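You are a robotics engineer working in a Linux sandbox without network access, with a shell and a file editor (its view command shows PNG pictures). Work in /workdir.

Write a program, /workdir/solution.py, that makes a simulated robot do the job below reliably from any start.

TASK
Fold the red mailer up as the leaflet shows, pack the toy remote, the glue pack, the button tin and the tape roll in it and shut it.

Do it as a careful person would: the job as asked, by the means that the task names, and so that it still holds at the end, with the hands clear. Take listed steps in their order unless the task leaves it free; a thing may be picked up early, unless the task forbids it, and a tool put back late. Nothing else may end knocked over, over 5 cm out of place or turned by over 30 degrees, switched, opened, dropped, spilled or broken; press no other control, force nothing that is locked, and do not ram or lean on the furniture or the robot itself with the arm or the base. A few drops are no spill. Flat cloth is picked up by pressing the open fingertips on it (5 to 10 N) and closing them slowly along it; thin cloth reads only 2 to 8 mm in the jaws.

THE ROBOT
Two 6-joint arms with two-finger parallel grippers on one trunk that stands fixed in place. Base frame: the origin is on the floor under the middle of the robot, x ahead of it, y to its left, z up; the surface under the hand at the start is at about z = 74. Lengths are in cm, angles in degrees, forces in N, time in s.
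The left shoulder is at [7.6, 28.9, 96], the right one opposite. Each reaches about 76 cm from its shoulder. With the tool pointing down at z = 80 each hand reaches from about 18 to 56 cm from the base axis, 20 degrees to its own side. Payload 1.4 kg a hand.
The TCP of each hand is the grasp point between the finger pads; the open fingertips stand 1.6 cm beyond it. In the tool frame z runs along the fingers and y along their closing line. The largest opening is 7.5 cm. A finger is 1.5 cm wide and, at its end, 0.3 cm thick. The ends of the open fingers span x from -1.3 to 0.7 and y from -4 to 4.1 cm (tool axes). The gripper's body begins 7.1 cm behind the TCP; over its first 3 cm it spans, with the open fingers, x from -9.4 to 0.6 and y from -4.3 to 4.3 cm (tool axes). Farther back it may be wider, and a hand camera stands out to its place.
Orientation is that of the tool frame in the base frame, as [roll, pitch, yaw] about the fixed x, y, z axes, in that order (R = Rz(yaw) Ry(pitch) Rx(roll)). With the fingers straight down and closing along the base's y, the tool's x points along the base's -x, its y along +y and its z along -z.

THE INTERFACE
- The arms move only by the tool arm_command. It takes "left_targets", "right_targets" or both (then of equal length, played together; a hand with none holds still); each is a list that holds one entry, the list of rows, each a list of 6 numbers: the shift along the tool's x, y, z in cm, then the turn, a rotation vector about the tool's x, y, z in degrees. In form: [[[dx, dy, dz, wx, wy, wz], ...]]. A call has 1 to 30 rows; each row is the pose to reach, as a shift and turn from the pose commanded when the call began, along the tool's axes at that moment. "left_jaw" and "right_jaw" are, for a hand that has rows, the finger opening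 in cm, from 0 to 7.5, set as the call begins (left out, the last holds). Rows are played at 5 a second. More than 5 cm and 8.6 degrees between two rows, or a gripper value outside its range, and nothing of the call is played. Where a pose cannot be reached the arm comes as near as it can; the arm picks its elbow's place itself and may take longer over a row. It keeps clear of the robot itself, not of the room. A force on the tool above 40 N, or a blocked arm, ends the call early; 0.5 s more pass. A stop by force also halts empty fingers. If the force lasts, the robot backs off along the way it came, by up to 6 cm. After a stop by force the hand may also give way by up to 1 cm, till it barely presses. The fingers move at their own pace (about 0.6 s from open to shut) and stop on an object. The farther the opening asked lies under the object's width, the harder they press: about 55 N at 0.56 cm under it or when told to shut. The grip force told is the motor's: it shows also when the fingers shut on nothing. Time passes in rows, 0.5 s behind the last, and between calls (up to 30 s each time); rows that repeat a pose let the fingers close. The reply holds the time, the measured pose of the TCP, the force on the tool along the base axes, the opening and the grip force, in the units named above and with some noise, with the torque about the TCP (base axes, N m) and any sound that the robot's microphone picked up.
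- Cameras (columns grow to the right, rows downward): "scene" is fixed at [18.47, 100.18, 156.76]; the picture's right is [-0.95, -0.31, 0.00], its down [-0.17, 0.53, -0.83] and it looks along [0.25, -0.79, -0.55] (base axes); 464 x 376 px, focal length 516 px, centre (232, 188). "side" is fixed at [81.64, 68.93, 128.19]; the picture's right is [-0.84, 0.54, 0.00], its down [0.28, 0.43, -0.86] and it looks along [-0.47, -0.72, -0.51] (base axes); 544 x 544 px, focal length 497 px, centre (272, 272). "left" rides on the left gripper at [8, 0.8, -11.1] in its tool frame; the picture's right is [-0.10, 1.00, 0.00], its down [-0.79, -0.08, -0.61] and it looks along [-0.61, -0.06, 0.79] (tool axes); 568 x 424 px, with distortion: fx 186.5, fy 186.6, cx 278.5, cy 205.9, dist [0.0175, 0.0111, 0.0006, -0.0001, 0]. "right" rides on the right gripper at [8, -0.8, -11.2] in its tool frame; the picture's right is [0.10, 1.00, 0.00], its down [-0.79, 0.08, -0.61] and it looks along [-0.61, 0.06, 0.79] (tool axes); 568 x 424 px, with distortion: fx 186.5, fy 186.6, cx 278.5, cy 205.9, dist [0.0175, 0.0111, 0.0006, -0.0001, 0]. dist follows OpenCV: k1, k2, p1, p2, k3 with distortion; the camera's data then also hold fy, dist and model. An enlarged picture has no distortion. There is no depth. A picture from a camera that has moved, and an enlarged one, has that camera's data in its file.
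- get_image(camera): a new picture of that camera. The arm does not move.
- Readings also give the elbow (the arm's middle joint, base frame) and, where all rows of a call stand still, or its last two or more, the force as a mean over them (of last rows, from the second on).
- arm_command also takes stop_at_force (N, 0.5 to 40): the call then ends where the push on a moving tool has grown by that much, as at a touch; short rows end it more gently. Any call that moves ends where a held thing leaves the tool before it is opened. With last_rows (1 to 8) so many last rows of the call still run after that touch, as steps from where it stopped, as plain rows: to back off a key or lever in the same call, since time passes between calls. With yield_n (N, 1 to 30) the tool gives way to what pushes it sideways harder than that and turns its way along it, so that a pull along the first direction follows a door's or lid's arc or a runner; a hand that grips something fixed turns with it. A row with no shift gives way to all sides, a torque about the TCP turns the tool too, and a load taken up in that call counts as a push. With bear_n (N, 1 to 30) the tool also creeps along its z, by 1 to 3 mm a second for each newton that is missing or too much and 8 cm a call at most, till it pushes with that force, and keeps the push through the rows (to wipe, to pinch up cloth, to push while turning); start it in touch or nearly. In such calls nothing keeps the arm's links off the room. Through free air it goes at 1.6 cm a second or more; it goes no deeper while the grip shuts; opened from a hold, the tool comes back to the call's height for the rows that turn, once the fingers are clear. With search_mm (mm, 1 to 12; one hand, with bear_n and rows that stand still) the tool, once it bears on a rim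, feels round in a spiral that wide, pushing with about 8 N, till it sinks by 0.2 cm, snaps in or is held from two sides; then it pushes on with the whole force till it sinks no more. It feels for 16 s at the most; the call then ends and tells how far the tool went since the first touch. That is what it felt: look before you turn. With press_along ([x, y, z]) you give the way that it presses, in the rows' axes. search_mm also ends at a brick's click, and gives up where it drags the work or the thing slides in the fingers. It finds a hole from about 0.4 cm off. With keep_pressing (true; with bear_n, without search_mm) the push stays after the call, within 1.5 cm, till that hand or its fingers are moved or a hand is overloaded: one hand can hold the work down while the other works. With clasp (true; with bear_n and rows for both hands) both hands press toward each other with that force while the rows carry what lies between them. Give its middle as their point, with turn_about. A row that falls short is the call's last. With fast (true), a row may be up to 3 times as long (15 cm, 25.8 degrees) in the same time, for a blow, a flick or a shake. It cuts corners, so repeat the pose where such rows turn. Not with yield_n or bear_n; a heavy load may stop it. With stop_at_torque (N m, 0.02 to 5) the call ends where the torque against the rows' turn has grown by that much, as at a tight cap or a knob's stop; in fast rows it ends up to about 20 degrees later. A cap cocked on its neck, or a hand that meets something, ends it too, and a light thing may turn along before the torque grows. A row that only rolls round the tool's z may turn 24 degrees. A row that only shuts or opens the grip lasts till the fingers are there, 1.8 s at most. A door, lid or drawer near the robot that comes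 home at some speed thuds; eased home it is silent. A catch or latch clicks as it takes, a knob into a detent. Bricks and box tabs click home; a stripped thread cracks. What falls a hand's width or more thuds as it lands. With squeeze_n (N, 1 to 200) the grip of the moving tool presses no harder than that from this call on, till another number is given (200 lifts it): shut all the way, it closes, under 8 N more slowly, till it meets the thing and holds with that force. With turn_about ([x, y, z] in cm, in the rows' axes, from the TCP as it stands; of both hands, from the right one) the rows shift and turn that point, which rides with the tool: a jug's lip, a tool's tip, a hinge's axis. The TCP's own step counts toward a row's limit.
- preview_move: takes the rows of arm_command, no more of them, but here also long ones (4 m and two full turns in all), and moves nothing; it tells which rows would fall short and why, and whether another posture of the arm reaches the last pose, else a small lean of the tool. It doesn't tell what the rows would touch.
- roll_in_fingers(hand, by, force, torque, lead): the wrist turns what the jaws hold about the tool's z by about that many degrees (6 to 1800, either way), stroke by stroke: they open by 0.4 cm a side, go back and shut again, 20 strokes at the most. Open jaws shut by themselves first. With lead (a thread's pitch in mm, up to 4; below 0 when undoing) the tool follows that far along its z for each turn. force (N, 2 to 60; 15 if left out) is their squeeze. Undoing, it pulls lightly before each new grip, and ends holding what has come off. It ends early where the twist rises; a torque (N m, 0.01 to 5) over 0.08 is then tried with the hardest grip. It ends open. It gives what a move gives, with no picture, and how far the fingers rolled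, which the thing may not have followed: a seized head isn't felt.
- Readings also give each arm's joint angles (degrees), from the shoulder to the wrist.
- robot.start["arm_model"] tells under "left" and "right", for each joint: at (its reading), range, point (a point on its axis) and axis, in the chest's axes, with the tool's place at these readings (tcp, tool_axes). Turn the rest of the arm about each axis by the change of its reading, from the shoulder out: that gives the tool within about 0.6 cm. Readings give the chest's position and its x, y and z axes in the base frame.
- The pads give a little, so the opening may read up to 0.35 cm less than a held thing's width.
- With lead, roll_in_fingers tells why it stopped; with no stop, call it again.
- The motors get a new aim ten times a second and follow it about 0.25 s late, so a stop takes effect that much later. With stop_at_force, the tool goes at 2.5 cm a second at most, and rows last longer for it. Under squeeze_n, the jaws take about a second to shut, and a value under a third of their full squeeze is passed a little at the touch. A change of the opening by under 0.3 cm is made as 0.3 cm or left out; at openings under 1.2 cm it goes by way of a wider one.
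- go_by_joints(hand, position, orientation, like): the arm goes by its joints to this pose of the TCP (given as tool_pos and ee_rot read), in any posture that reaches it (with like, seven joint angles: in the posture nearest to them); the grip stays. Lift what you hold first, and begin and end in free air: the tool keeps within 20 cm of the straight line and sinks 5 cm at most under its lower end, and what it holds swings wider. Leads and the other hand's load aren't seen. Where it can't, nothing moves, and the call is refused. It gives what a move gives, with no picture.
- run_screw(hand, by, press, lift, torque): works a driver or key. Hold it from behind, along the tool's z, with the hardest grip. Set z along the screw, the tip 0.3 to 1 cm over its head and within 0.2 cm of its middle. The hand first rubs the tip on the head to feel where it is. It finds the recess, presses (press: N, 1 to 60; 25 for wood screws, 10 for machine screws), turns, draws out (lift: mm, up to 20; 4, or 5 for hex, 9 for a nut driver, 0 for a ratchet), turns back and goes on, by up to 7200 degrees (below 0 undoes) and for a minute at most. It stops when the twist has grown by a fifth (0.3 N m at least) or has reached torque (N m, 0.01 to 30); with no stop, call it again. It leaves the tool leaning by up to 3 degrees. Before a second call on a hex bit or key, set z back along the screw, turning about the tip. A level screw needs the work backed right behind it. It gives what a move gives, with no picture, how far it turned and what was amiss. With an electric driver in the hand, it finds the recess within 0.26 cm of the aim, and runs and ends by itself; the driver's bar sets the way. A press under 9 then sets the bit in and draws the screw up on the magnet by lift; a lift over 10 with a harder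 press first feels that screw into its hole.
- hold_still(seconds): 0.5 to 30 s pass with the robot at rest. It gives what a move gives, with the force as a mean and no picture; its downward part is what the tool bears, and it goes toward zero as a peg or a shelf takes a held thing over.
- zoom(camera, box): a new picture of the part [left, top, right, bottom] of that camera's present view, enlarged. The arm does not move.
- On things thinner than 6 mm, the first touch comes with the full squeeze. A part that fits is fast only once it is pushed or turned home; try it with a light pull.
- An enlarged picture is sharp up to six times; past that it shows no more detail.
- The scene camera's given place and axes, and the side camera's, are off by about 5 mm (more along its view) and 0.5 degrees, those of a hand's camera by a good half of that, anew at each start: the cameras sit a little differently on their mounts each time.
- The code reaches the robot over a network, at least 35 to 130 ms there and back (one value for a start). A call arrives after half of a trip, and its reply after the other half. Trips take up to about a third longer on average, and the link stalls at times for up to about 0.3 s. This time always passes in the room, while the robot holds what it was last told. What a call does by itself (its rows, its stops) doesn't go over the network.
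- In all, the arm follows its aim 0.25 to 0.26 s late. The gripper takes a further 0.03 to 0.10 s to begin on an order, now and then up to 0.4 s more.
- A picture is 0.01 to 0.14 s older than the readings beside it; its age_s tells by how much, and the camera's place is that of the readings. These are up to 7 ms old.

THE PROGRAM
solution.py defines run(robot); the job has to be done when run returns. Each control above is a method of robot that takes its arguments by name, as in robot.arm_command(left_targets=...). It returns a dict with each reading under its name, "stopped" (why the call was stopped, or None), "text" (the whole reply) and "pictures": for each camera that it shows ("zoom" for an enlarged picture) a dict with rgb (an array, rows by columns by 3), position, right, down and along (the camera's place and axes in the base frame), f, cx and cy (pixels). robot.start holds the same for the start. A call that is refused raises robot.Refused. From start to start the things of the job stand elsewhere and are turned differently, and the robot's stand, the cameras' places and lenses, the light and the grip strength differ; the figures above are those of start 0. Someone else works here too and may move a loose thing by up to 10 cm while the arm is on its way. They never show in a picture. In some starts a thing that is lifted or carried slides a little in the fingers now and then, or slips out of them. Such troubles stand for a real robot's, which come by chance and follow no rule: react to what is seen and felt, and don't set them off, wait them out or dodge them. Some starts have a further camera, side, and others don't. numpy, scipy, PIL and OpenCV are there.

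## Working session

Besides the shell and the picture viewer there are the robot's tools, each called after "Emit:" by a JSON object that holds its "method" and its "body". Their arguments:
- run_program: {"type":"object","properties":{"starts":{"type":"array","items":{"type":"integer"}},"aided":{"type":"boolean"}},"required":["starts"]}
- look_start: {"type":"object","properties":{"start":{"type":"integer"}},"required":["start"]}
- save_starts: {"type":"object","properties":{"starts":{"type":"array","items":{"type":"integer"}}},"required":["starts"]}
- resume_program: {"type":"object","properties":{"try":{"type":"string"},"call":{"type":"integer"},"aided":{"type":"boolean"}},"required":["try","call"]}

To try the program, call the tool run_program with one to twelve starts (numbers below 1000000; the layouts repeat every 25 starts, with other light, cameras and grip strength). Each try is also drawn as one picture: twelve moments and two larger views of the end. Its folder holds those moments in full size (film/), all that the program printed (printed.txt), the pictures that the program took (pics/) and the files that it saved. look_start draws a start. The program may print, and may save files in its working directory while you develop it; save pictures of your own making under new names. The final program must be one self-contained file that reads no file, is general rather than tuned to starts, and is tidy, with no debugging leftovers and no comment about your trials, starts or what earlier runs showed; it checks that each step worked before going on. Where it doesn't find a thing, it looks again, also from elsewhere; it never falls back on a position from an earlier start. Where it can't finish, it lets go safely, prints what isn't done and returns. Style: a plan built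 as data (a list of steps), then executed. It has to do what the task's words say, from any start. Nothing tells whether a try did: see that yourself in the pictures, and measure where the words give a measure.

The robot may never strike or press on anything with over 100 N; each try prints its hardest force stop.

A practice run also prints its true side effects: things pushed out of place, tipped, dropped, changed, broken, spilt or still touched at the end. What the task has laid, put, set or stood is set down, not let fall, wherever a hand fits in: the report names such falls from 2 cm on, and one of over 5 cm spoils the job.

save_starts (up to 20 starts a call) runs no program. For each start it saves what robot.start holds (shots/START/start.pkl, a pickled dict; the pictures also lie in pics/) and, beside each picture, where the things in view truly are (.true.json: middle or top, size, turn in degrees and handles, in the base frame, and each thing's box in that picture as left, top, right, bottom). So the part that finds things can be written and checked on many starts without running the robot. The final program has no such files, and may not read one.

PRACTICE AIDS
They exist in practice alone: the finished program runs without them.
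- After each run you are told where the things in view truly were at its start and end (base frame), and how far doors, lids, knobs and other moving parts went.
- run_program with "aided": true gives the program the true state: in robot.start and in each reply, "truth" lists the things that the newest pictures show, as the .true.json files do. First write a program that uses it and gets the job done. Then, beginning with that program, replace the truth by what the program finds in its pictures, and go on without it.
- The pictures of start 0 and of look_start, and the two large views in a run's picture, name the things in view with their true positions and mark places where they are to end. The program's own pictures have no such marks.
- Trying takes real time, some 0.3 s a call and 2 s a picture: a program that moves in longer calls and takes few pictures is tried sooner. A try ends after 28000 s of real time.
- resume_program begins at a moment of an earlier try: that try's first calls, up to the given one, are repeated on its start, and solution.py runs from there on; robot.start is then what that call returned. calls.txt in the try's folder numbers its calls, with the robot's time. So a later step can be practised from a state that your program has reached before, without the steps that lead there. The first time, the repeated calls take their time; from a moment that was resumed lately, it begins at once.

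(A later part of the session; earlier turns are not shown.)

```bash
cd /workdir && cat src/f_fold.py
```

```text
# ---------------------------------------------------------------- folding the tray
# Panels and points are named as for the right hand.

SIDE_WALL = {'front ear': 90, 'back ear': 90, 'outer': 90, 'top': 82, 'inner': 98}
SPRUNG_WALL = {'outer': 50, 'top': 47, 'inner': 62}


def panel(name, **angles):
    """The pose of a panel in the mailer's frame at these angles of the folds."""
    def full(name):
        return name if name in MIDDLE_PANELS else 'right ' + name.replace('_', ' ')

    return panel_poses(np.eye(4), {full(key): angle for key, angle in angles.items()})[full(name)]


def spring(angle):
    """The moment (N cm) that holds a long crease when it is first bent to this angle."""
    return min(0.55 * angle + 5, 1.1 * angle)


def withdrawn(target, distance):
    return target[0] @ pose(-distance * Z)


def pinch(job, side, target, what, **options):
    """Shuts the fingers on one layer of card."""
    job.move({side: target}, {side: 0}, hold=3, **options)
    need(0.1 < job.arms[side].width < 0.9, f'the {side} hand missed the {what}')


def on_floor(job, side, height=CARD, force=0, brace=(0, 0)):
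    """The shut fingers on the floor panel, braced against the other hand's push."""
    return job.target(side, (-1, -3.5, height), 0, 38, -8, push=(-brace[0], -brace[1], -force))


def pin_floor(job, side):
    if job.holder != 'floor':
        job.move({side: [on_floor(job, side, 9), on_floor(job, side, 1.5)]}, {side: 0})
        job.move({side: [on_floor(job, side), on_floor(job, side, force=20)]}, step=1)
        job.holder = 'floor'


def overhangs(job):
    """Whether the front wall reaches over the table's edge, where a finger gets under it as it lies."""
    return not room_at(job, at(job.place, [(u, -9.2, 0) for u in (-5, 0, 5)])).any()


def lift_ear(job, side):
    """Catches the cut edge of the front ear with one fingertip and bends the ear up, so that a finger fits under it."""
    helper, ear, opening, edge, length = OTHER[side], side + ' front ear', 4.5, 15.35, 4.85

    def finger(u, z, inward=0, down=0):
        return job.target(side, (u, -7.4, z), 0, 15, -3, (0, -opening / 2, 1.6), (-inward, 0, -down))

    def arc(angle, force):
        return finger(edge - length + length * cos(angle), length * sin(angle), force * cos(angle), force * sin(angle) / 2)

    def pinned(brace=0):
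        return on_floor(job, helper, force=20, brace=(brace, 0))

    if job.angles.get('front', 0) > 10 or overhangs(job):
        return
    job.move({side: finger(edge + 3, 8)}, {side: opening})
    pin_floor(job, helper)
    for force in (4, 3.5, 4.5, 3, 5, 4):
        job.locate()
        job.move({side: finger(edge + 1.2, 1)})
        job.move({side: [finger(edge + 0.85, 0), finger(edge + 0.75, 0, 0, 1.5), finger(edge, 0, 2, 1.5), finger(edge, 0, force, 1.5),
                         finger(edge, 0, force, 1)], helper: [pinned()] * 3 + [pinned(force / 2)]}, step=0.4, hold=1)
        job.move({side: [arc(angle, force) for angle in (1, 2.5, 5, 9, 14, 20, 26, 32)]}, hold=1)
        lifted = job.measure(ear, {ear: 16}) > 22
        job.move({side: [arc(28, 0.5 * force), arc(26, 0), finger(edge + 1.5, 2.5), finger(edge + 3, 6)],
                  helper: [pinned(force / 3), pinned()]}, step=0.8)
        if lifted:
            job.angles[ear] = 10
            return
    raise Failed('the ear stays flat')


def lift_front(job, side):
    """Pinches the lifted ear and bends the front wall up by it, so that a finger fits under the wall."""
    ear = side + ' front ear'

    def scoop(u, z, force=0):
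        return job.target(side, (u, -8.2, z), 0, 36, -5, (0, -1.3, 1.6), (-force, 0, -force))

    def held(wall, angle, share=0):
        T, moment = panel('front_ear', front=wall, front_ear=angle), share * spring(wall) / 2
        return job.aimed(side, at(T, (12.7, -8.2, CARD / 2)), T[:3, :3] @ -X, T[:3, :3] @ -Y,
                         push=moment / 2.8 * np.array([0, sin(wall), cos(wall)]), moment=-moment * X)

    if job.angles.get('front', 0) > 10 or overhangs(job):
        return
    pin_floor(job, OTHER[side])
    job.move({side: [scoop(18.5, 6), scoop(16.9, 1.8)]}, {side: 2.6})
    job.move({side: [scoop(16.6, 1.5), scoop(16.2, 0.2), scoop(15.6, 0.2, 1), scoop(14.9, 0.2, 1)]}, step=0.4)
    job.move({side: [scoop(14.2, 0.7), held(0, 50)]}, step=0.6)
    pinch(job, side, held(0, 50), 'ear')
    job.move({side: [held(wall, 50 + wall / 2.2, 1) for wall in np.linspace(0, 35, 7)]}, hold=3)
    job.move({side: [held(25, 55, 0.5), held(15, 45), held(15, 35)]})
    job.move({side: [held(15, 35)] * 2 + [withdrawn(held(15, 35), 4), job.target(side, (16, -9, 8), 45, 36, 15)]}, {side: 2.6})
    job.angles.update({'front': 15, ear: 33})
    job.locate('front')
    need(job.angles['front'] > 8, 'the front wall stays flat')


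def on_wall(job, side, angle=89, press=0, moment=0, up=0, brace=(0, 0)):
    """The hand that holds the front wall at an angle, and with it presses the mailer on the table."""
    (u, tilt, radius), tipped = job.grip[side], job.angles.get('floor', 0)
    point = at(panel('front', floor=tipped, front=angle), (u, -5.4 - radius, CARD / 2)) + up * Z
    return job.target(side, point, 90, tilt, 90 - angle - tipped, (0.6, 0, 1.6), (-brace[0], brace[1], -press), (-moment, 0, 0))


def scoop_front(job, side):
    """Gets one finger under the front wall, lifts it and shuts on it."""
    helper, pitch = OTHER[side], 30

    def finger(v, z, opening, push=(0, 0), u=5.5):
        return job.target(side, (u, v, z), 90, 44, pitch, (0.6, opening / 2, 1.6), (0, *push))

    def under(angle, opening, depth, share=1):
        across, along = share * 0.75 * spring(angle) / 5.75, share * np.interp(angle, (20, 45), (2.2, 0))
        return finger(-5.4 - 5.75 * cos(angle) + depth * sin(pitch), 5.75 * sin(angle) - depth * cos(pitch), opening,
                      (across * sin(angle) + along * cos(angle), across * cos(angle) - along * sin(angle)))

    pin_floor(job, helper)
    job.move({side: [finger(-10.5, 8, 4, u=12), finger(-11.5, 6, 4), finger(-12.2, 3, 4)]}, {side: 4})
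    for _ in range(3):
        angle = job.angles.get('front', 0)
        depth, opening = (2.55, 2.8) if angle > 27 else (2.2, 5.5) if overhangs(job) else ((5.75 * sin(angle) - 0.5) / cos(pitch), 4)
        low = min(0.5, 5.75 * sin(angle) - depth * cos(pitch))
        job.move({side: [finger(-12.2, 2.2, opening), finger(-11.9, low, opening), under(angle, opening, depth, 0)]}, {side: opening}, step=0.7)
        job.move({side: [under(lifted, opening, depth) for lifted in np.linspace(angle + 3, 60 if angle > 27 else 68, 6)],
                  helper: on_floor(job, helper, force=20, brace=(0, 3))}, step=0.6, hold=3)
        if angle > 27:
            break
        job.move({side: [under(45, opening, depth, 0.6), under(30, opening, depth, 0.2), under(24, opening, depth, 0), finger(-12.2, 2.2, opening)],
                  helper: on_floor(job, helper, force=20)}, step=0.7)
        job.angles['front'] = 36
        job.locate('front')
    job.grip[side] = (5.5, 44, 3.2)
    pinch(job, side, on_wall(job, side, 60, 3, 35), 'front wall', step=0.6)
    job.move({helper: [on_floor(job, helper), on_floor(job, helper, 11), job.parked(helper)], side: on_wall(job, side, 60, 8, 35)})
    job.holder = side


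def stand_front(job, side):
    """Bends the front wall well past upright, so that it springs back to stand by itself."""
    if job.angles.get('front', 0) < 55:
        scoop_front(job, side)
    else:
        hold_wall(job, side)
    top = max(angle for angle in range(90, 146) if angle == 90 or job.arms[side].solve(on_wall(job, side, angle)[0])[2] > 1)
    job.move({side: [on_wall(job, side, angle, 12, spring(angle) + 12 * 3.2 * cos(angle)) for angle in np.linspace(70, top, 6)]})
    job.wait(12)
    job.move({side: [on_wall(job, side, angle, 8, 1.3 * (angle - 84)) for angle in (top - 16, 105, 85)]})
    job.move({side: on_wall(job, side, 85)}, {side: 2.5}, hold=2)
    job.angles.update({'front': 83, side + ' front ear': 3})
    job.locate('front')
    need(job.angles['front'] > 72, 'the front wall does not stand')
    job.move({side: on_wall(job, side, 85)}, hold=1)
    pinch(job, side, on_wall(job, side, 85), 'front wall')
    job.move({side: on_wall(job, side, 88, 8)})
    job.angles['front'] = 88


def hold_wall(job, side, press=8, moment=0):
    """Has this hand hold the front wall, and the other one let go of it."""
    if job.holder != side:
        job.grip[side], angle = (7, 38, 3.2), job.angles['front']
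        job.move({side: [on_wall(job, side, angle, up=9), on_wall(job, side, angle, up=4)]}, {side: 3})
        job.move({side: on_wall(job, side, angle)}, step=1.5)
        pinch(job, side, on_wall(job, side, angle), 'front wall')
        release_wall(job)
    job.angles['floor'] = 0
    job.move({side: on_wall(job, side, 89, press, moment)})
    job.holder, job.angles['front'] = side, 89


def release_wall(job):
    side, job.holder = job.holder, None
    if side in SIDES:
        job.move({side: on_wall(job, side)})
        job.move({side: [on_wall(job, side)] * 2 + [on_wall(job, side, up=5), on_wall(job, side, up=9),
                                                    job.target(side, (16, -6, 14), 70, 30, 8), job.parked(side)]}, {side: 3})


def fold_front_ear(job, side):
    """Pinches the front ear and bends it far enough to spring back square."""
    ear = side + ' front ear'

    def held(angle, height=2.3, moment=0):
        T = panel('front_ear', front=88, front_ear=angle)
        return job.aimed(side, at(T, (14.3, -5.4 - height, CARD / 2)), T[:3, :3] @ (0.2, 1, 0), T[:3, :3] @ -X, moment=moment * Z)

    hold_wall(job, OTHER[side])
    job.locate(ear)
    start = job.angles[ear] + 11
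    job.move({side: held(start, 11)}, {side: 4.5})
    job.move({side: held(start)}, step=2)
    pinch(job, side, held(start), 'front ear')
    job.move({side: [held(angle, moment=angle / 18) for angle in np.linspace(start, 157, 9)]}, turn=8, hold=5)
    kept = job.arms[side].width > 0.1
    job.move({side: [held(angle) for angle in np.linspace(157, 88, 5)]}, turn=8)
    job.move({side: [held(88), held(88), held(88, 11), job.target(side, (18, 1, 12), 0, 25, 5)]}, {side: 3.5})
    job.angles[ear] = 86 if kept else 45
    job.locate()
    need(kept, 'the front ear slipped out of the fingers')


def fold_back_ear(job, side):
    """While the other hand lifts the blank, slips the shut fingers under the back ear; then turns the ear over."""
    helper, ear = OTHER[side], side + ' back ear'

    def under(angle, radius=3.4):
        force = min(angle, 150) / 60
        return job.target(side, at(panel('back_ear', back_ear=angle), (10.5 + radius, 7.4, -CARD)), 0, np.interp(angle, (15, 120), (40, 5)), 8,
                          push=(-force * sin(angle), 0, force * cos(angle)))

    hold_wall(job, helper)
    job.move({side: [job.target(side, (17.5, 7.4, 11), 0, 30, 8), job.target(side, (17.5, 7.4, 2), 0, 40, 8)],
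              helper: [on_wall(job, helper, 86), on_wall(job, helper, 84, up=3)]}, {side: 0})
    job.move({side: [job.target(side, (16.8, 7.4, 0.7), 0, 40, 8), under(15)]}, step=0.8)
    job.move({helper: [on_wall(job, helper, 84), on_wall(job, helper, 92, 10, 15)]}, step=1)
    job.move({side: [under(angle) for angle in np.linspace(15, 163, 11)]}, step=1, turn=4, hold=5)
    job.move({side: [under(140), under(115), under(90), under(75), under(75, 9)]}, step=1.5)
    job.park(side)
    job.angles.update({ear: 87, 'front': 91})
    job.locate()
    need(job.measure(ear, {}) > 40, 'the back ear springs back too far')


def on_strip(job, side, u, z, tilt, outward=0, down=0):
    """The fingers at the middle of the strip that makes the side wall."""
    return job.target(side, (u, -0.5, z), 0, tilt, np.interp(u, (14, 19), (33, 0)), push=(outward, 0, -down))


def loosen_strip(job, side):
    """While the other hand lifts the blank, gets under the side strip and bends it up, so that its end stays off the table."""
    helper, outer = OTHER[side], side + ' outer'

    def path(*rows):
        return [on_strip(job, side, *row) for row in rows]

    hold_wall(job, helper)
    job.move({side: path((24.5, 11, 40), (24.5, 2, 40)), helper: [on_wall(job, helper, 86), on_wall(job, helper, 84, up=4)]}, {side: 0})
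    job.move({side: path((23.5, 1.2, 40), (21.3, 1.1, 40))}, step=0.8)
    job.move({helper: [on_wall(job, helper, 84), on_wall(job, helper, 90, 12, 10)]}, step=1)
    job.move({side: path((20.3, 3, 40, -0.3, -1), (19, 4.6, 40, -0.6, -1), (18.3, 5.3, 40, -0.8, -1))}, step=0.8, hold=2)
    lifted = job.measure(outer, {'front': 90, outer: 18, side + ' top': 20, side + ' inner': 14}) > 2
    job.move({side: path((19, 4, 40), (20.5, 2.2, 40), (21.5, 1.1, 40), (24.5, 1.6, 40), (25, 9, 35))}, step=1.2)
    job.park(side)
    job.angles.update({outer: 8 * lifted, side + ' top': 4 * lifted})
    need(lifted, 'the side strip stays flat')


def recentre(job, side):
    """Carries the mailer by its front wall back to its place if it has crept away."""
    hold_wall(job, side)
    job.locate()
    for slack in (1, 2, 2):
        if not near(job.place, job.home, 0.7 * slack, 2 * slack):
            lifted = on_wall(job, side, 86, up=1.5)
            job.place = blend(job.place, job.home, 1.15)
            job.move({side: [lifted, on_wall(job, side, 86, up=1.5), on_wall(job, side, 86), on_wall(job, side, 89, 8)]}, step=0.6, turn=2)
            job.locate()


def on_back_ear(job, side, angle, pitch, press=0, moment=0, brace=0, out=0):
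    """The hand that holds the back wall at an angle by its folded ear."""
    _, v, z = at(panel('back', back=angle), (0, 8.1, 2.65)) + out * np.array([0, -sin(pitch), cos(pitch)])
    return job.target(side, (10.5, v, z), 0, 0, pitch, push=(-brace, 0, -press), moment=(moment + press * (v - 5.4), 0, 0))


def take_back_ear(job, side, angle, pitch):
    job.move({side: [on_back_ear(job, side, angle, pitch + 14, out=9), on_back_ear(job, side, angle, pitch + 4, out=4)]}, {side: 3})
    job.move({side: on_back_ear(job, side, angle, pitch)}, step=1.5)
    pinch(job, side, on_back_ear(job, side, angle, pitch), 'back ear')


def leave_back_ear(job, side, angle):
    path = [on_back_ear(job, side, angle, 43, out=out) for out in (0, 0, 5.5)]
    job.move({side: path + [job.target(side, (18.5, -2, 12), 0, 20, 22), job.parked(side)]}, {side: 3})


def turn_back(job, side, start, end, pitch):
    job.move({side: [on_back_ear(job, side, angle, pitch + angle - start, 8 + angle / 22, 0.6 * spring(angle))
                     for angle in np.linspace(start, end, 8)]}, hold=3)
    job.angles['back'] = end


def raise_back(job, side):
    """One hand turns the back wall half up by its ear, the other takes over and holds it upright."""
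    helper, angle = OTHER[side], job.angles.get('back', 0)
    if angle > 78:
        return
    if angle < 35:
        hold_wall(job, helper)
        take_back_ear(job, side, angle, angle + 2)
        turn_back(job, side, angle, 41, angle + 2)
        release_wall(job)
        job.loose |= {'lid', 'tuck'}
        job.locate('back')
        take_back_ear(job, helper, 41, -4)
        job.move({helper: on_back_ear(job, helper, 41, -4, 8, 17), side: on_back_ear(job, side, 41, 43)})
        leave_back_ear(job, side, 41)
        angle = 41
    else:
        hold_wall(job, side)
        job.locate('back')
        angle = job.angles['back']
        take_back_ear(job, helper, angle, angle - 45)
        job.move({helper: on_back_ear(job, helper, angle, angle - 45, 8, 5)})
        release_wall(job)
    job.holder = 'back'
    turn_back(job, helper, angle, 88, angle - 45)
    job.locate('back')
    need(job.angles['back'] > 78, 'the back wall is not upright')


def steadying(job, side, brace=0):
    """The hand that keeps the tray still while the other closes a side."""
    if job.holder == 'back':
        return on_back_ear(job, side, 88, 43, 12, 32, brace)
    return on_wall(job, side, 89, 12, 8, brace=(brace, 0))


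def roll_strip(job, side):
    """Pushes the side strip up and rolls it over the ears with one finger; ends with a finger on each side of the wall."""
    helper = OTHER[side]

    def path(*rows):
        return [on_strip(job, side, *row) for row in rows]

    if job.angles.get(side + ' outer', 0) < 30:
        job.move({side: path((25, 9, 35), (24.3, 2, 40), (23.4, 0.7, 40), (21.3, 0.7, 40)), helper: steadying(job, helper)},
                 {side: 0}, step=2)
        job.move({side: path((19.5, 3.8, 40, -0.5, -1), (16.6, 6.5, 35, -1.3, -0.9), (13.6, 7.8, 22, -1.5, -0.5), (11.2, 8.4, 8, -1.5)),
                  helper: steadying(job, helper, 1)}, step=0.8, turn=5)
        job.move({side: path((11, 8.4, 4, -1.5))}, {side: 3}, hold=2)
        job.move({side: path((10.3, 7.5, 4, -1.5, 2), (9.9, 6.5, 4, -1.5, 4), (9.9, 5.7, 4, -1.5, 8), (9.9, 5.3, 4, -1.5, 8),
                             (9.9, 4, 0, 0.5, 4))}, step=0.1)
    else:
        job.move({side: path((17, 12, 33), (13, 6.2, 33)), helper: steadying(job, helper)}, {side: 7.5}, step=2)
        job.move({side: path((9.5, 7, 36), (8, 7.3, 38, -1.5)), helper: steadying(job, helper, 1)}, step=0.8)
        job.move({side: path((10.1, 6.2, 42, -1.5))}, {side: 2.2}, step=0.8, hold=2)
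        job.move({side: path((10, 5.4, 22, -1.5, 3), (10, 4.2, 0, -0.5, 4))}, step=0.1, turn=2)
    job.move({side: path((9.9, 2.2, 0, 1.5, 2.5))}, step=0.2, hold=2)


def on_side(job, side, z, down=0, u=10.45):
    """The fingers on the doubled side wall."""
    return job.target(side, (u, -0.5, z), 0, 0, 33, push=(0, 0, -down))


def clicked(job, side):
    return job.clicks > job.clicks_before.setdefault(side, job.clicks)


def stroke_side(job, side):
    """Pinches the two layers of the side wall together and bears down; as the grip eases, it strokes the inner one into its slots.

    Returns how far out the wall was felt."""
    helper, arm = OTHER[side], job.arms[side]
    for ease in (0.08, 0.12, 0.05, 0.1):
        job.move({side: on_side(job, side, 2.6), helper: steadying(job, helper)}, {side: 0}, step=0.25, hold=8, squeeze_n=200)
        need(0.6 < arm.width < 1.3, 'the side wall does not close')
        u = arm.sign * at(inv(job.place) @ arm.now(), TIP)[0]
        job.move({side: [on_side(job, side, 2.6, 0, u), on_side(job, side, 2.4, 14, u)]}, hold=1)
        job.move({side: [on_side(job, side, 1.3, 14, u), on_side(job, side, 1.3, 0, u)]}, {side: arm.width + ease}, step=0.15)
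        if not clicked(job, side):
            job.move({side: on_side(job, side, 1.3, 0, u)}, {side: 2.4}, hold=3)
            job.move({side: on_side(job, side, 1.3, 0, u)}, {side: 0}, hold=8, squeeze_n=2)
        caught = clicked(job, side) or arm.width < 1.05
        job.move({side: on_side(job, side, 1.3, 0, u)}, {side: 3}, hold=2, squeeze_n=200)
        if caught:
            return u
    raise Failed('the tabs of the side wall do not catch')


def close_side(job, side):
    """Rolls the side wall in and presses it down until its tabs click into the floor."""
    closed, sprung = ({f'{side} {name}': angle for name, angle in shape.items()} for shape in (SIDE_WALL, SPRUNG_WALL))
    if job.holder != 'back':
        hold_wall(job, OTHER[side], 12, 8)
    for _ in range(3):
        if clicked(job, side):
            break
        if job.angles.get(side + ' outer', 0) > 30:
            job.tell_apart(closed, sprung)
            job.locate()
        if job.angles.get(side + ' outer', 0) < 80:
            roll_strip(job, side)
        else:
            job.move({side: [on_side(job, side, 10, 0, 15), on_side(job, side, 8.5), on_side(job, side, 2.6)]}, {side: 3}, step=1.5)
        job.angles.update(sprung)
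        felt = stroke_side(job, side)
        job.move({side: on_side(job, side, 8.5, 0, felt)}, step=2)
        for shift, force in ((-0.15, 12), (-0.1, 18)):
            if not clicked(job, side):
                job.move({side: on_side(job, side, 8.5, 0, felt + shift)}, {side: 0}, hold=2)
                job.move({side: [on_side(job, side, *row, felt + shift) for row in ((6.3, 0), (6.15, 4), (6.1, force))]}, step=0.7, hold=3)
                job.move({side: [on_side(job, side, z, 0, felt + shift) for z in (6.2, 9)]}, step=1)
        job.move({side: [job.target(side, (17, -3, 12), 0, 12, 25), job.parked(side)]})
    need(clicked(job, side), 'the tabs of the side wall did not click home')
    job.angles.update(closed, front=88, back=88)
    job.locate()


def leave_back(job, side):
    """This hand takes the front wall, and the other lets go of the back ear."""
    if job.holder == 'back':
        job.holder = None
        hold_wall(job, side, 12, 8)
        job.move({OTHER[side]: on_back_ear(job, OTHER[side], 88, 43)})
        leave_back_ear(job, OTHER[side], 88)
    job.locate()


def finish_tray(job):
    release_wall(job)
    job.angles.update(front=90, back=90)
    job.loose -= {'front', 'back'}
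    job.locate()
```

```bash
cd /workdir && cat src/g_goods.py src/h_pack.py src/i_shut.py
```

```text
# ---------------------------------------------------------------- seeing the goods
# A thing's pose is that of the middle of its underside, with x along its length.

SIZES = {'toy remote': (14, 4, 1.8), 'glue pack': (5.8, 2.6, 2), 'tape roll': (4.1, 4.1, 1.9), 'button tin': (3.9, 3.9, 2)}
MAT, CORE = 0.8, 2.3                                          # the thickness of a mat, the width of the tape roll's hole


def colours(view, name):
    """Where a picture has the colour of a thing (for the tape roll: of its hole), what may border on it, and that of a mat."""
    logs = np.log(view.colour + 10)
    tints = np.stack([logs[..., 0] - logs[..., 1], logs[..., 2] - logs[..., 1], logs.max(2)])
    wood = (abs(tints[0] - 0.22) < 0.17) & (abs(tints[1] + 0.4) < 0.27) & (tints[2] > 4.3)
    red, blue, light = tints - (np.median(tints[:, wood], 1) if wood.mean() > 0.03 else np.array([0.2, -0.3, 5.2]))[:, None, None]
    plain = ramp(red, -0.48, -0.34) * ramp(red, 0.35, 0.2)
    own = {'toy remote': plain * ramp(1.2 * blue - light, 0.6, 0.8),
           'glue pack': ramp(red + 0.3 * blue, 0.04, 0.12) * ramp(red - blue, 0.25, 0.4) * ramp(blue, 0.15, 0),
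           'button tin': ramp(blue, -0.25, -0.45) * ramp(red + 0.3 * blue, 0.08, 0),
           'tape roll': ramp(light - cv2.dilate(light, np.ones((25, 25))), -0.5, -0.9)}[name] * view.colour.any(2)
    border = (1 - own) * (plain * ramp(blue, -0.2, -0.05) if name == 'tape roll' else 1)
    return own, border, ramp(red, -0.3, -0.4)


def outline(size, grown=0):
    """Points round a thing's underside."""
    ways = np.array([(cos(angle), sin(angle), 0) for angle in range(10, 370, 20)])
    return (ways if size[0] == size[1] else np.sign(ways)) * (np.array(size) / 2 + grown)


def cover(view, name, thing, grown=0):
    """The pixels that a thing covers (for the tape roll: the top of its hole)."""
    size, mask = SIZES[name], np.zeros(view.card.shape, np.uint8)
    rim, levels = (outline((CORE, CORE, 0), grown), size[2:]) if name == 'tape roll' else (outline(size, grown), (0, size[2]))
    pixels = view.project(at(thing, np.concatenate([rim + level * Z for level in levels])))[0]
    return cv2.fillConvexPoly(mask, cv2.convexHull(np.round((np.clip(pixels, -2000, 2000) - 0.5) * 8).astype(np.int32)), 1, shift=3)


def fit_thing(view, name, guess, own, border):
    """Shifts a thing in its own plane to fit the picture; returns how well it then does (0 to 1), and its pose."""
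    area, evidence = cover(view, name, guess).sum() + 1, (2 * own - 1).astype(np.float32)

    def score(x):
        return cv2.sumElems(evidence * cover(view, name, shifted(guess, x)))[0] / area - 0.01 * np.hypot(*x[:2])

    thing = shifted(guess, climb(score, np.zeros(3), [0.6, 0.6, 8 * (SIZES[name][0] != SIZES[name][1])])[0])
    inside = cover(view, name, thing, -0.2) > 0
    around = cover(view, name, thing, 0.7) > cover(view, name, thing, 0.25)
    whole = inside.sum() > 15 and around.any() and not (inside[[0, -1]].any() or inside[:, [0, -1]].any())
    return whole and own[inside].mean() * border[around].mean(), thing


def patches(view, name, own):
    """Rough poses for the patches of a thing's colour that are about its size."""
    length, width, height = (CORE, CORE, 2 * SIZES[name][2]) if name == 'tape roll' else SIZES[name]
    for contour in cv2.findContours((own > 0.5).astype(np.uint8), cv2.RETR_LIST, cv2.CHAIN_APPROX_SIMPLE)[0]:
        points = view.on_plane(contour[:, 0] + 0.5, TABLE + MAT + height / 2)[:, :2].astype(np.float32)
        (x, y), sides, yaw = cv2.minAreaRect(points)
        if 0.6 * length < max(sides) < length + 4.5 and 0.5 * width < min(sides) < width + 4 and 15 < x < 85 and abs(y) < 70:
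            yield from (pose(MAT * Z) @ on_table(x, y, yaw + 90 * (sides[1] > sides[0]) + turn) for turn in (0, 90)[:1 + (4.5 < length < 7)])


def in_tray(job, thing):
    return np.all(abs(at(inv(job.place), thing[:3, 3])[:2]) < (10.5, 5.4))


def spot(job, view, name, guesses=()):
    """The best fit of a thing that lies on a mat, on the table or in the tray."""
    own, border, mat = colours(view, name)
    fits = [fit_thing(view, name, guess, own, border) for guess in (*guesses, *patches(view, name, own))]
    quality, thing = max(fits, key=lambda fit: fit[0], default=(0, None))
    if not quality:
        return 0, None
    on_mat = sample(mat, view.project(at(thing, outline(SIZES[name], 1.3)))[0]).mean() > 0.25
    ray = at(thing, SIZES[name][2] / 2 * Z) - view.place[:3, 3]
    drop = TABLE + (CARD if in_tray(job, thing) else MAT * on_mat) - thing[2, 3]
    return fit_thing(view, name, pose(ray * drop / ray[2]) @ thing, own, border)

# ---------------------------------------------------------------- packing

SLOTS = {'toy remote': (0, 2.55), 'glue pack': (0, -1.9), 'tape roll': (6, -1.95), 'button tin': (6, -1.95)}
GRIP_HEIGHT = 0.75


def grip_pose(point, bearing, lean, roll=0):
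    """The fingertips at a point, leaning from the vertical toward a bearing."""
    ahead = np.array([cos(bearing), sin(bearing), 0])
    R = rot(ahead, roll) @ aim(ahead * sin(lean) - Z * cos(lean), -ahead)
    return pose(point - R @ TIP, R)


def over_tray(job, side):
    """The way to where a hand's camera looks down into the tray."""
    return [job.target(side, (8, -4, 11), 45, 14, 28), job.target(side, (-0.5, -1.5, 11.5), 90, 8, 18)]


def lookouts(job):
    """Takes the hands from one lookout over the table to the next; gives the views at each."""
    for x, y, z, bearing, lean in ((40, 30, 18, 0, 10), (44, 44, 18, 0, 32), (36, 44, 18, 30, 12), (42, 30, 22, -5, 42)):
        job.move({side: grip_pose((x, -arm.sign * y, TABLE + z), -arm.sign * bearing, lean) for side, arm in job.arms.items()},
                 dict.fromkeys(SIDES, 0), hold=1)
        yield list(map(job.view, SIDES))
    job.park(*SIDES)
    yield list(map(job.view, SIDES))
    for side in SIDES:
        job.move({side: over_tray(job, side)}, {side: 6}, hold=1)
        view = job.view(side)
        job.move({side: [over_tray(job, side)[0], job.parked(side)]})
        yield [view]


def look_for(job, name):
    best, thing = 0, None
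    for views in lookouts(job):
        best, thing = max([(best, thing), *(spot(job, view, name) for view in views)], key=lambda fit: fit[0])
        if best > 0.68:
            break
    need(best > 0.4, f'the {name} is not seen')
    return thing


def lies_well(job, name, thing):
    """Whether a thing lies in the tray, clear of where the wings and the tuck flap go."""
    u, v, _ = at(inv(job.place) @ thing, outline(SIZES[name])).T
    return in_tray(job, thing) and abs(u).max() < 9.2 and v.min() > -4.75


def hand_meets(T, opening, points):
    """Whether any of the points lies in the fingers, the body or the camera of a hand."""
    x, y, back = (at(inv(T), points) * (1, 1, -1) + TIP).T
    fingers = (back > 0) & (back < 9) & (x > -1.5 - 0.8 * back) & (x < 0.9) & (abs(y) < opening / 2 + 0.4 + 0.3 * back)
    body = (back > 8) & (back < 24) & (x > -10) & (x < 1.2) & (abs(y) < 5.5)
    camera = (back > 11) & (back < 16) & (x > 0) & (x < 11) & (abs(y) < 3)
    return (fingers | body | camera).any()


def choose_grip(job, side, name, thing):
    """The easiest grip that the arm reaches clear of the mailer: its pose, its lean, and whether it spans the thing's width."""
    arm, (length, width, _), point = job.arms[side], SIZES[name], thing[:3, 3] + GRIP_HEIGHT * Z
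    outward = math.degrees(math.atan2(point[1] + 30 * arm.sign, point[0] - 6))
    if length == width:
        ways = [(outward + turn, False) for turn in range(-120, 121, 15)]
    else:
        ways = [(heading(thing) + turn, turn % 180 == 0) for turn in range(0, 360, 180 if length > 7 else 90)]
    grips = [(abs(lean - (0 if length > 7 else 21)) + 3 * abs(roll) + abs(wrap(bearing - outward)) / 10 + 15 * across, bearing, lean, roll, across)
             for bearing, across in ways for lean in range(0, 50, 3) for roll in (0, -7, 7, -14, 14)]
    rim = rim_points(job.place, job.angles, 99 * Z)
    middles = np.array([part.mean(0) for part in np.split(rim, PANEL_STARTS)])[OWNER]
    card = np.concatenate([middles + share * (rim - middles) for share in (1, 0.7, 0.4)])
    for _, bearing, lean, roll, across in sorted(grips):
        T = grip_pose(point, bearing, lean, roll)
        if all(arm.inverse(U)[1] > 4.5 and min(body_room(U)) > 1 and not hand_meets(U, 7, card)
               for U in (T, pose(3.5 * Z) @ T, T @ pose(-5 * Z), pose(2 * Z) @ T @ pose(-5 * Z))):
            return T, lean, across
    raise Failed(f'the {name} is out of reach')


def pick_up(job, side, name, thing):
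    """Looks at a thing from close by, grips it gently and lifts it; returns the grip's lean and whether it spans the width."""
    arm, hover = job.arms[side], None
    for _ in range(4):
        T, lean, across = choose_grip(job, side, name, thing)
        if hover is not None and near(hover, T @ pose(-5 * Z), 1.5, 9):
            break
        hover = T @ pose(-5 * Z)
        job.move({side: [pose(2 * Z) @ hover, hover]}, {side: 7.5}, hold=1)
        quality, thing = spot(job, job.view(side), name, [thing])
        need(quality > 0.5, f'the {name} is not where it was seen')
    span = SIZES[name][across]
    job.move({side: T @ pose(-5 * Z)}, {side: min(7.5, span + 3)})
    job.move({side: T}, step=1.2, hold=1)
    job.move({side: T}, hold=1)
    job.move({side: T}, {side: 0}, hold=10, squeeze_n=10)
    need(1.4 < arm.width < span + 1, f'the hand missed the {name}')
    job.carrier = side
    return lean, across


def put_in(job, side, name, lean, across):
    """Carries the gripped thing over the wall, sets it down on the floor and lets go; returns where it should lie."""
    arm, size, (u, v) = job.arms[side], SIZES[name], SLOTS[name]
    u = -u if any(abs(thing[0, 3] - arm.sign * u) < 2 for other, thing in job.packed.items() if SLOTS[other] == (u, v)) else u
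    way = (90, lean if size[0] > 7 else min(lean, 27), 22) if across else (0, -1.3 * u, 21)
    above, inside, low = (-0.5, 0.4, 1.6) if size[0] > 7 else (-3.8, -2.5, -2.4) if not across else (-2, -1.9, -1.9)
    grasp, held = inv(grip_pose(GRIP_HEIGHT * Z, 0, lean)) @ pose(0, rot(Z, 0 if across else 90)), arm.width

    def carried(v, z, u=u):
        T = job.target(side, (u, v, z), *way, tip=grasp[:3, 3] * (1, arm.sign, 1))[0]
        return pose((TABLE + z - at(T @ grasp, outline(size))[:, 2].min()) * Z) @ T

    def carry(path, **options):
        job.move({side: path}, **options)
        need(arm.width > held - 0.7, f'the {name} slipped out of the fingers')

    out = abs(at(inv(job.place) @ arm.goal, TIP)[0])
    if out > 16:
        lifted, beside = pose(3.5 * Z) @ arm.goal, carried(-6, 4.3, 26)
        round_the_lid = pose(arm.sign * np.clip(29 - out, 0, 5) * job.place[:3, 0]) @ arm.halfway(lifted, beside)
        carry([pose(1.5 * Z) @ arm.goal, lifted, round_the_lid, beside])
        carry([carried(-6, 7.5, 23), carried(-5, 7.5, u + 5), carried(above, 7.5)])
    else:
        carry([pose(2 * Z) @ arm.goal, pose(8 * Z) @ arm.goal, carried(above, 7.5)])
    view = job.view(side)
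    quality, seen = fit_thing(view, name, arm.now() @ grasp, *colours(view, name)[:2])
    if quality > 0.5 and name != 'tape roll':
        grasp[[0, 2], 3] += np.clip(inv(arm.now()) @ seen - grasp, -1.5, 1.5)[[0, 2], 3]
    down = carried(v, CARD)
    carry([carried(inside, 6.3), carried(low, 2.5), carried(v, 0.7), down, (down, np.r_[-1.5 * Z, 0, 0, 0])], step=1, hold=1)
    job.carrier = None
    job.move({side: down}, {side: max(held, size[across]) + 0.7}, hold=3, squeeze_n=200)
    job.move({side: [carried((v + low) / 2, 2.5), carried(inside, 6.3), carried(above, 8.5)]}, step=1.5)
    return job.place @ pose([arm.sign * u, v, CARD])


def pack(job, name):
    """Finds a thing, puts it in the tray and looks whether it lies there as it should."""
    job.locate()
    thing = look_for(job, name)
    if not lies_well(job, name, thing):
        side = 'left' if thing[1, 3] > job.place[1, 3] else 'right'
        job.park(OTHER[side])
        lean, across = pick_up(job, side, name, thing)
        slot = put_in(job, side, name, lean, across)
        job.move({side: over_tray(job, side)[across:]}, {side: 6}, hold=1)
        quality, thing = spot(job, job.view(side), name, [slot])
        job.move({side: [over_tray(job, side)[0], job.parked(side)]})
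        need(quality > 0.3 and lies_well(job, name, thing), f'the {name} does not lie in its place')
    job.packed[name] = inv(job.place) @ thing

# ---------------------------------------------------------------- shutting

def offset(job, side, target, shift):
    """A target's pose, shifted along the mailer's axes."""
    return pose(job.place[:3, :3] @ np.multiply(shift, (job.arms[side].sign, 1, 1))) @ target[0]


def turn_wing(job, side):
    """Pinches a wing of the lid and turns it in."""
    wing = side + ' wing'

    def held(angle, moment=0):
        T = panel('wing', back=90, lid=job.angles['lid'], wing=angle)
        return job.aimed(side, at(T, (13.2, 17.2, CARD / 2)), T[:3, :3] @ (-1, -1, 0), T[:3, :3] @ X, moment=-moment * Z)

    hold_wall(job, OTHER[side], 14, 8)
    job.locate()
    if job.angles.get(wing, 0) > 50:
        return
    job.move({side: [job.target(side, (21, 2, 15), 50, 35, 8), withdrawn(held(0), 5)]}, {side: 4.5})
    job.move({side: held(0)}, step=1.5)
    pinch(job, side, held(0), 'wing')
    job.move({side: [held(angle, min(angle / 3, 12)) for angle in np.linspace(10, 125, 8)]}, hold=3)
    kept = job.arms[side].width > 0.1
    job.move({side: [held(100, 6), held(70)]})
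    job.move({side: [held(70)] * 2 + [withdrawn(held(70), 4.5)]}, {side: 3})
    need(kept, 'the wing slipped out of the fingers')
    job.angles[wing] = 68


def crease_wing(job, side):
    """Pushes the wing on with the front finger while the other passes behind the lid, then pinches wing and lid together."""
    helper, opening = OTHER[side], 5

    def finger(u, v, *push):
        return job.target(side, (u, v, 12.2), 90, np.interp(u, (7, 13), (66, 52)), 0, (0, opening / 2, 1.6), (*(push or (0, 0)), 0))

    def holding(brace):
        return on_wall(job, helper, 89, 14, 8, brace=(brace, 0))

    job.move({side: [job.target(side, (17, 2, 14), 50, 40, 15), finger(15.5, 1.8)]}, {side: opening})
    job.move({side: [finger(12.3, 1.8), finger(10.3, 1.8, -2.5, -0.3), finger(8, 2.3, -3.5, 0.3), finger(5.6, 2.7, -3, 0.5)],
              helper: list(map(holding, (0, 1.5, 2.5)))}, step=0.7, hold=2)
    job.move({side: finger(5.8, 2.8), helper: holding(0)}, {side: 0}, hold=12, squeeze_n=15)
    flattened = 0.45 < job.arms[side].width < 1.5
    job.wait(3)
    job.move({side: [finger(5.8, 2.8)] * 3 + [finger(15, 2.8)]}, {side: opening}, step=2, squeeze_n=200)
    job.move({side: [job.target(side, (20, 1, 14), 50, 38, 8), job.parked(side)]})
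    need(flattened, 'the wing does not turn far enough')
    job.angles[side + ' wing'] = 99


def crease_tuck(job, side):
    """Pinches the tuck flap and bends it as far as the wings allow."""
    helper = OTHER[side]

    def held(tuck, lid, tuck_moment=0, lid_moment=0, out=0):
        force = (tuck_moment - lid_moment) / 10.47
        point = at(panel('tuck', back=90, lid=lid, tuck=tuck), (2.5 + out * sin(30), 24.27 + out * cos(30), CARD / 2))
        return job.target(side, point, 90, 30, lid + tuck, push=force * np.array([0, cos(lid), sin(lid)]),
                          moment=(tuck_moment + 2.6 * force * cos(tuck)) * X)

    def moment(angle):
        return math.copysign(min(0.36 * abs(angle), 9 + 0.085 * abs(angle)), angle)

    hold_wall(job, helper, 14, 8)
    job.locate('lid', 'tuck')
    tuck, lid = job.angles['tuck'], job.angles['lid']
    job.move({side: [offset(job, side, held(tuck, lid, out=6), (4, -8, 0)), held(tuck, lid, out=6)]}, {side: 4.5})
    job.move({side: held(tuck, lid)}, step=1.5)
    pinch(job, side, held(tuck, lid), 'tuck flap')
    stages = ((10, 0), (25, 0), (40, -3), (55, -8), (70, -14), (85, -20), (100, -29), (112, -37), (122, -45))
    job.move({side: [held(tuck, lid, moment(tuck), moment(lid)) for tuck, lid in stages],
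              helper: on_wall(job, helper, 89, 14, 8, brace=(0, -1.5))}, turn=6, hold=2)
    job.wait(6)
    job.move({side: [held(100, -35, 9, -5), held(75, -15, 0, 3), held(72, 3, 0, 8), held(73, -6)], helper: on_wall(job, helper, 89, 10, 8)})
    job.move({side: [held(73, -6)] * 2 + [held(73, -6, out=6), job.target(side, (14, 0, 22), 90, 30, 20), job.parked(side)]}, {side: 4})
    release_wall(job)
    job.angles.update(front=90, lid=-8, tuck=66)
    job.locate('lid', 'tuck')
    need(job.angles['tuck'] > 40, 'the tuck flap springs back too far')


def fork(job, side, point, pitch, offside=0, push=(0, 0)):
    """The open fingers, one before the other, with a point between their tips (offside: cm toward the front finger)."""
    return job.target(side, point, 90, 26, pitch, (0.6, offside, 1.6), (0, *push))


def cage_tuck(job, side):
    """Leads the lid forward by a fingertip on its flap, drives the open fingers over both so that the flap folds in, and pinches them."""
    rest, opening = job.angles['lid'], 3.4
    lid = max(25, rest + 12)

    def leading(lid, tuck, pitch, *push):
        return fork(job, side, at(panel('tuck', back=90, lid=lid, tuck=tuck), (0.3, 23.9, 0)), pitch, opening / 2, push)

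    def wedge(*push):
        ends = at(panel('lid', back=90, lid=lid), (0.3, 18.9, 0)), at(panel('tuck', back=90, lid=lid, tuck=116), (0.3, 24.45, 0))
        return fork(job, side, np.mean(ends, 0), lid - 32, 0, push)

    start, lids = leading(rest, job.angles['tuck'], 12, 0, 0), rest + (lid - rest) * np.array([0.2, 0.55, 0.85])
    job.move({side: [offset(job, side, start, shift) for shift in ((14, -3, 4), (0, 0, 4), (0, 0, 1.2))]}, {side: opening}, squeeze_n=200)
    job.move({side: [start, leading(lids[0], 76, 7, -0.7, -2), leading(lids[1], 88, 0, -0.3, -3.5), leading(lids[2], 96, -6, 0.5, -5)]}, step=0.7)
    job.move({side: wedge(2.4, -8)}, step=0.2, hold=4)
    job.move({side: wedge(2, -8)}, {side: 0}, hold=4, squeeze_n=10)
    need(2.2 < job.arms[side].width < 3.9, 'the lid slipped out of the pinch')


def shut_lid(job, side):
    """Swings the pinched lid down until its flap is inside the front wall, then presses it home with the rear finger."""
    arm = job.arms[side]
    cage_tuck(job, side)
    width, grasp = arm.width, inv(job.place) @ arm.now()
    u, v, z = at(grasp, (0.6, -arm.sign * width / 2, 1.6)) - (0, 5.4, 5.95)
    start, radius = math.degrees(math.atan2(-v, z)), math.hypot(v, z)
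    pitch = math.degrees(math.atan2(grasp[1, 2], -grasp[2, 2]))

    def on_lid(lid, pitch, opening, force=0, over=0):
        return fork(job, side, at(panel('lid', back=90, lid=lid), (arm.sign * u, 11.2 + radius, 0)) + over * Z, pitch, -opening / 2, (0, -force))

    job.move({side: [on_lid(lid, pitch + lid - start, width, np.interp(lid, (25, 45, 70), (4.3, 3.5, 3)))
                     for lid in np.linspace(start + 3, 71, 6)]}, step=0.5, turn=4, hold=1)
    need(arm.width > width - 1, 'the lid slipped out of the pinch')
    job.move({side: [on_lid(73, 32, width + 0.4, 4.5), on_lid(78, 15, width + 0.4, 5), on_lid(84, 3, width + 0.4, 5)]},
             {side: width + 0.4}, turn=4, squeeze_n=200)
    job.move({side: [on_lid(90, 3, 5, 6), on_lid(90, 3, 5, 10)]}, {side: 5}, step=0.5, hold=2)
    job.wait(6)
    job.move({side: [on_lid(90, 3, 5), on_lid(90, 3, 5, over=7), job.target(side, (16, -2, 14), 60, 15, 10), job.parked(side)]})
    job.wait(3)
    job.tell_apart(dict(lid=90, tuck=91), *(dict(lid=lid, tuck=70) for lid in (0, 25, 50)))
    job.locate('lid')
    need(job.angles['lid'] > 84, 'the lid springs open')
```

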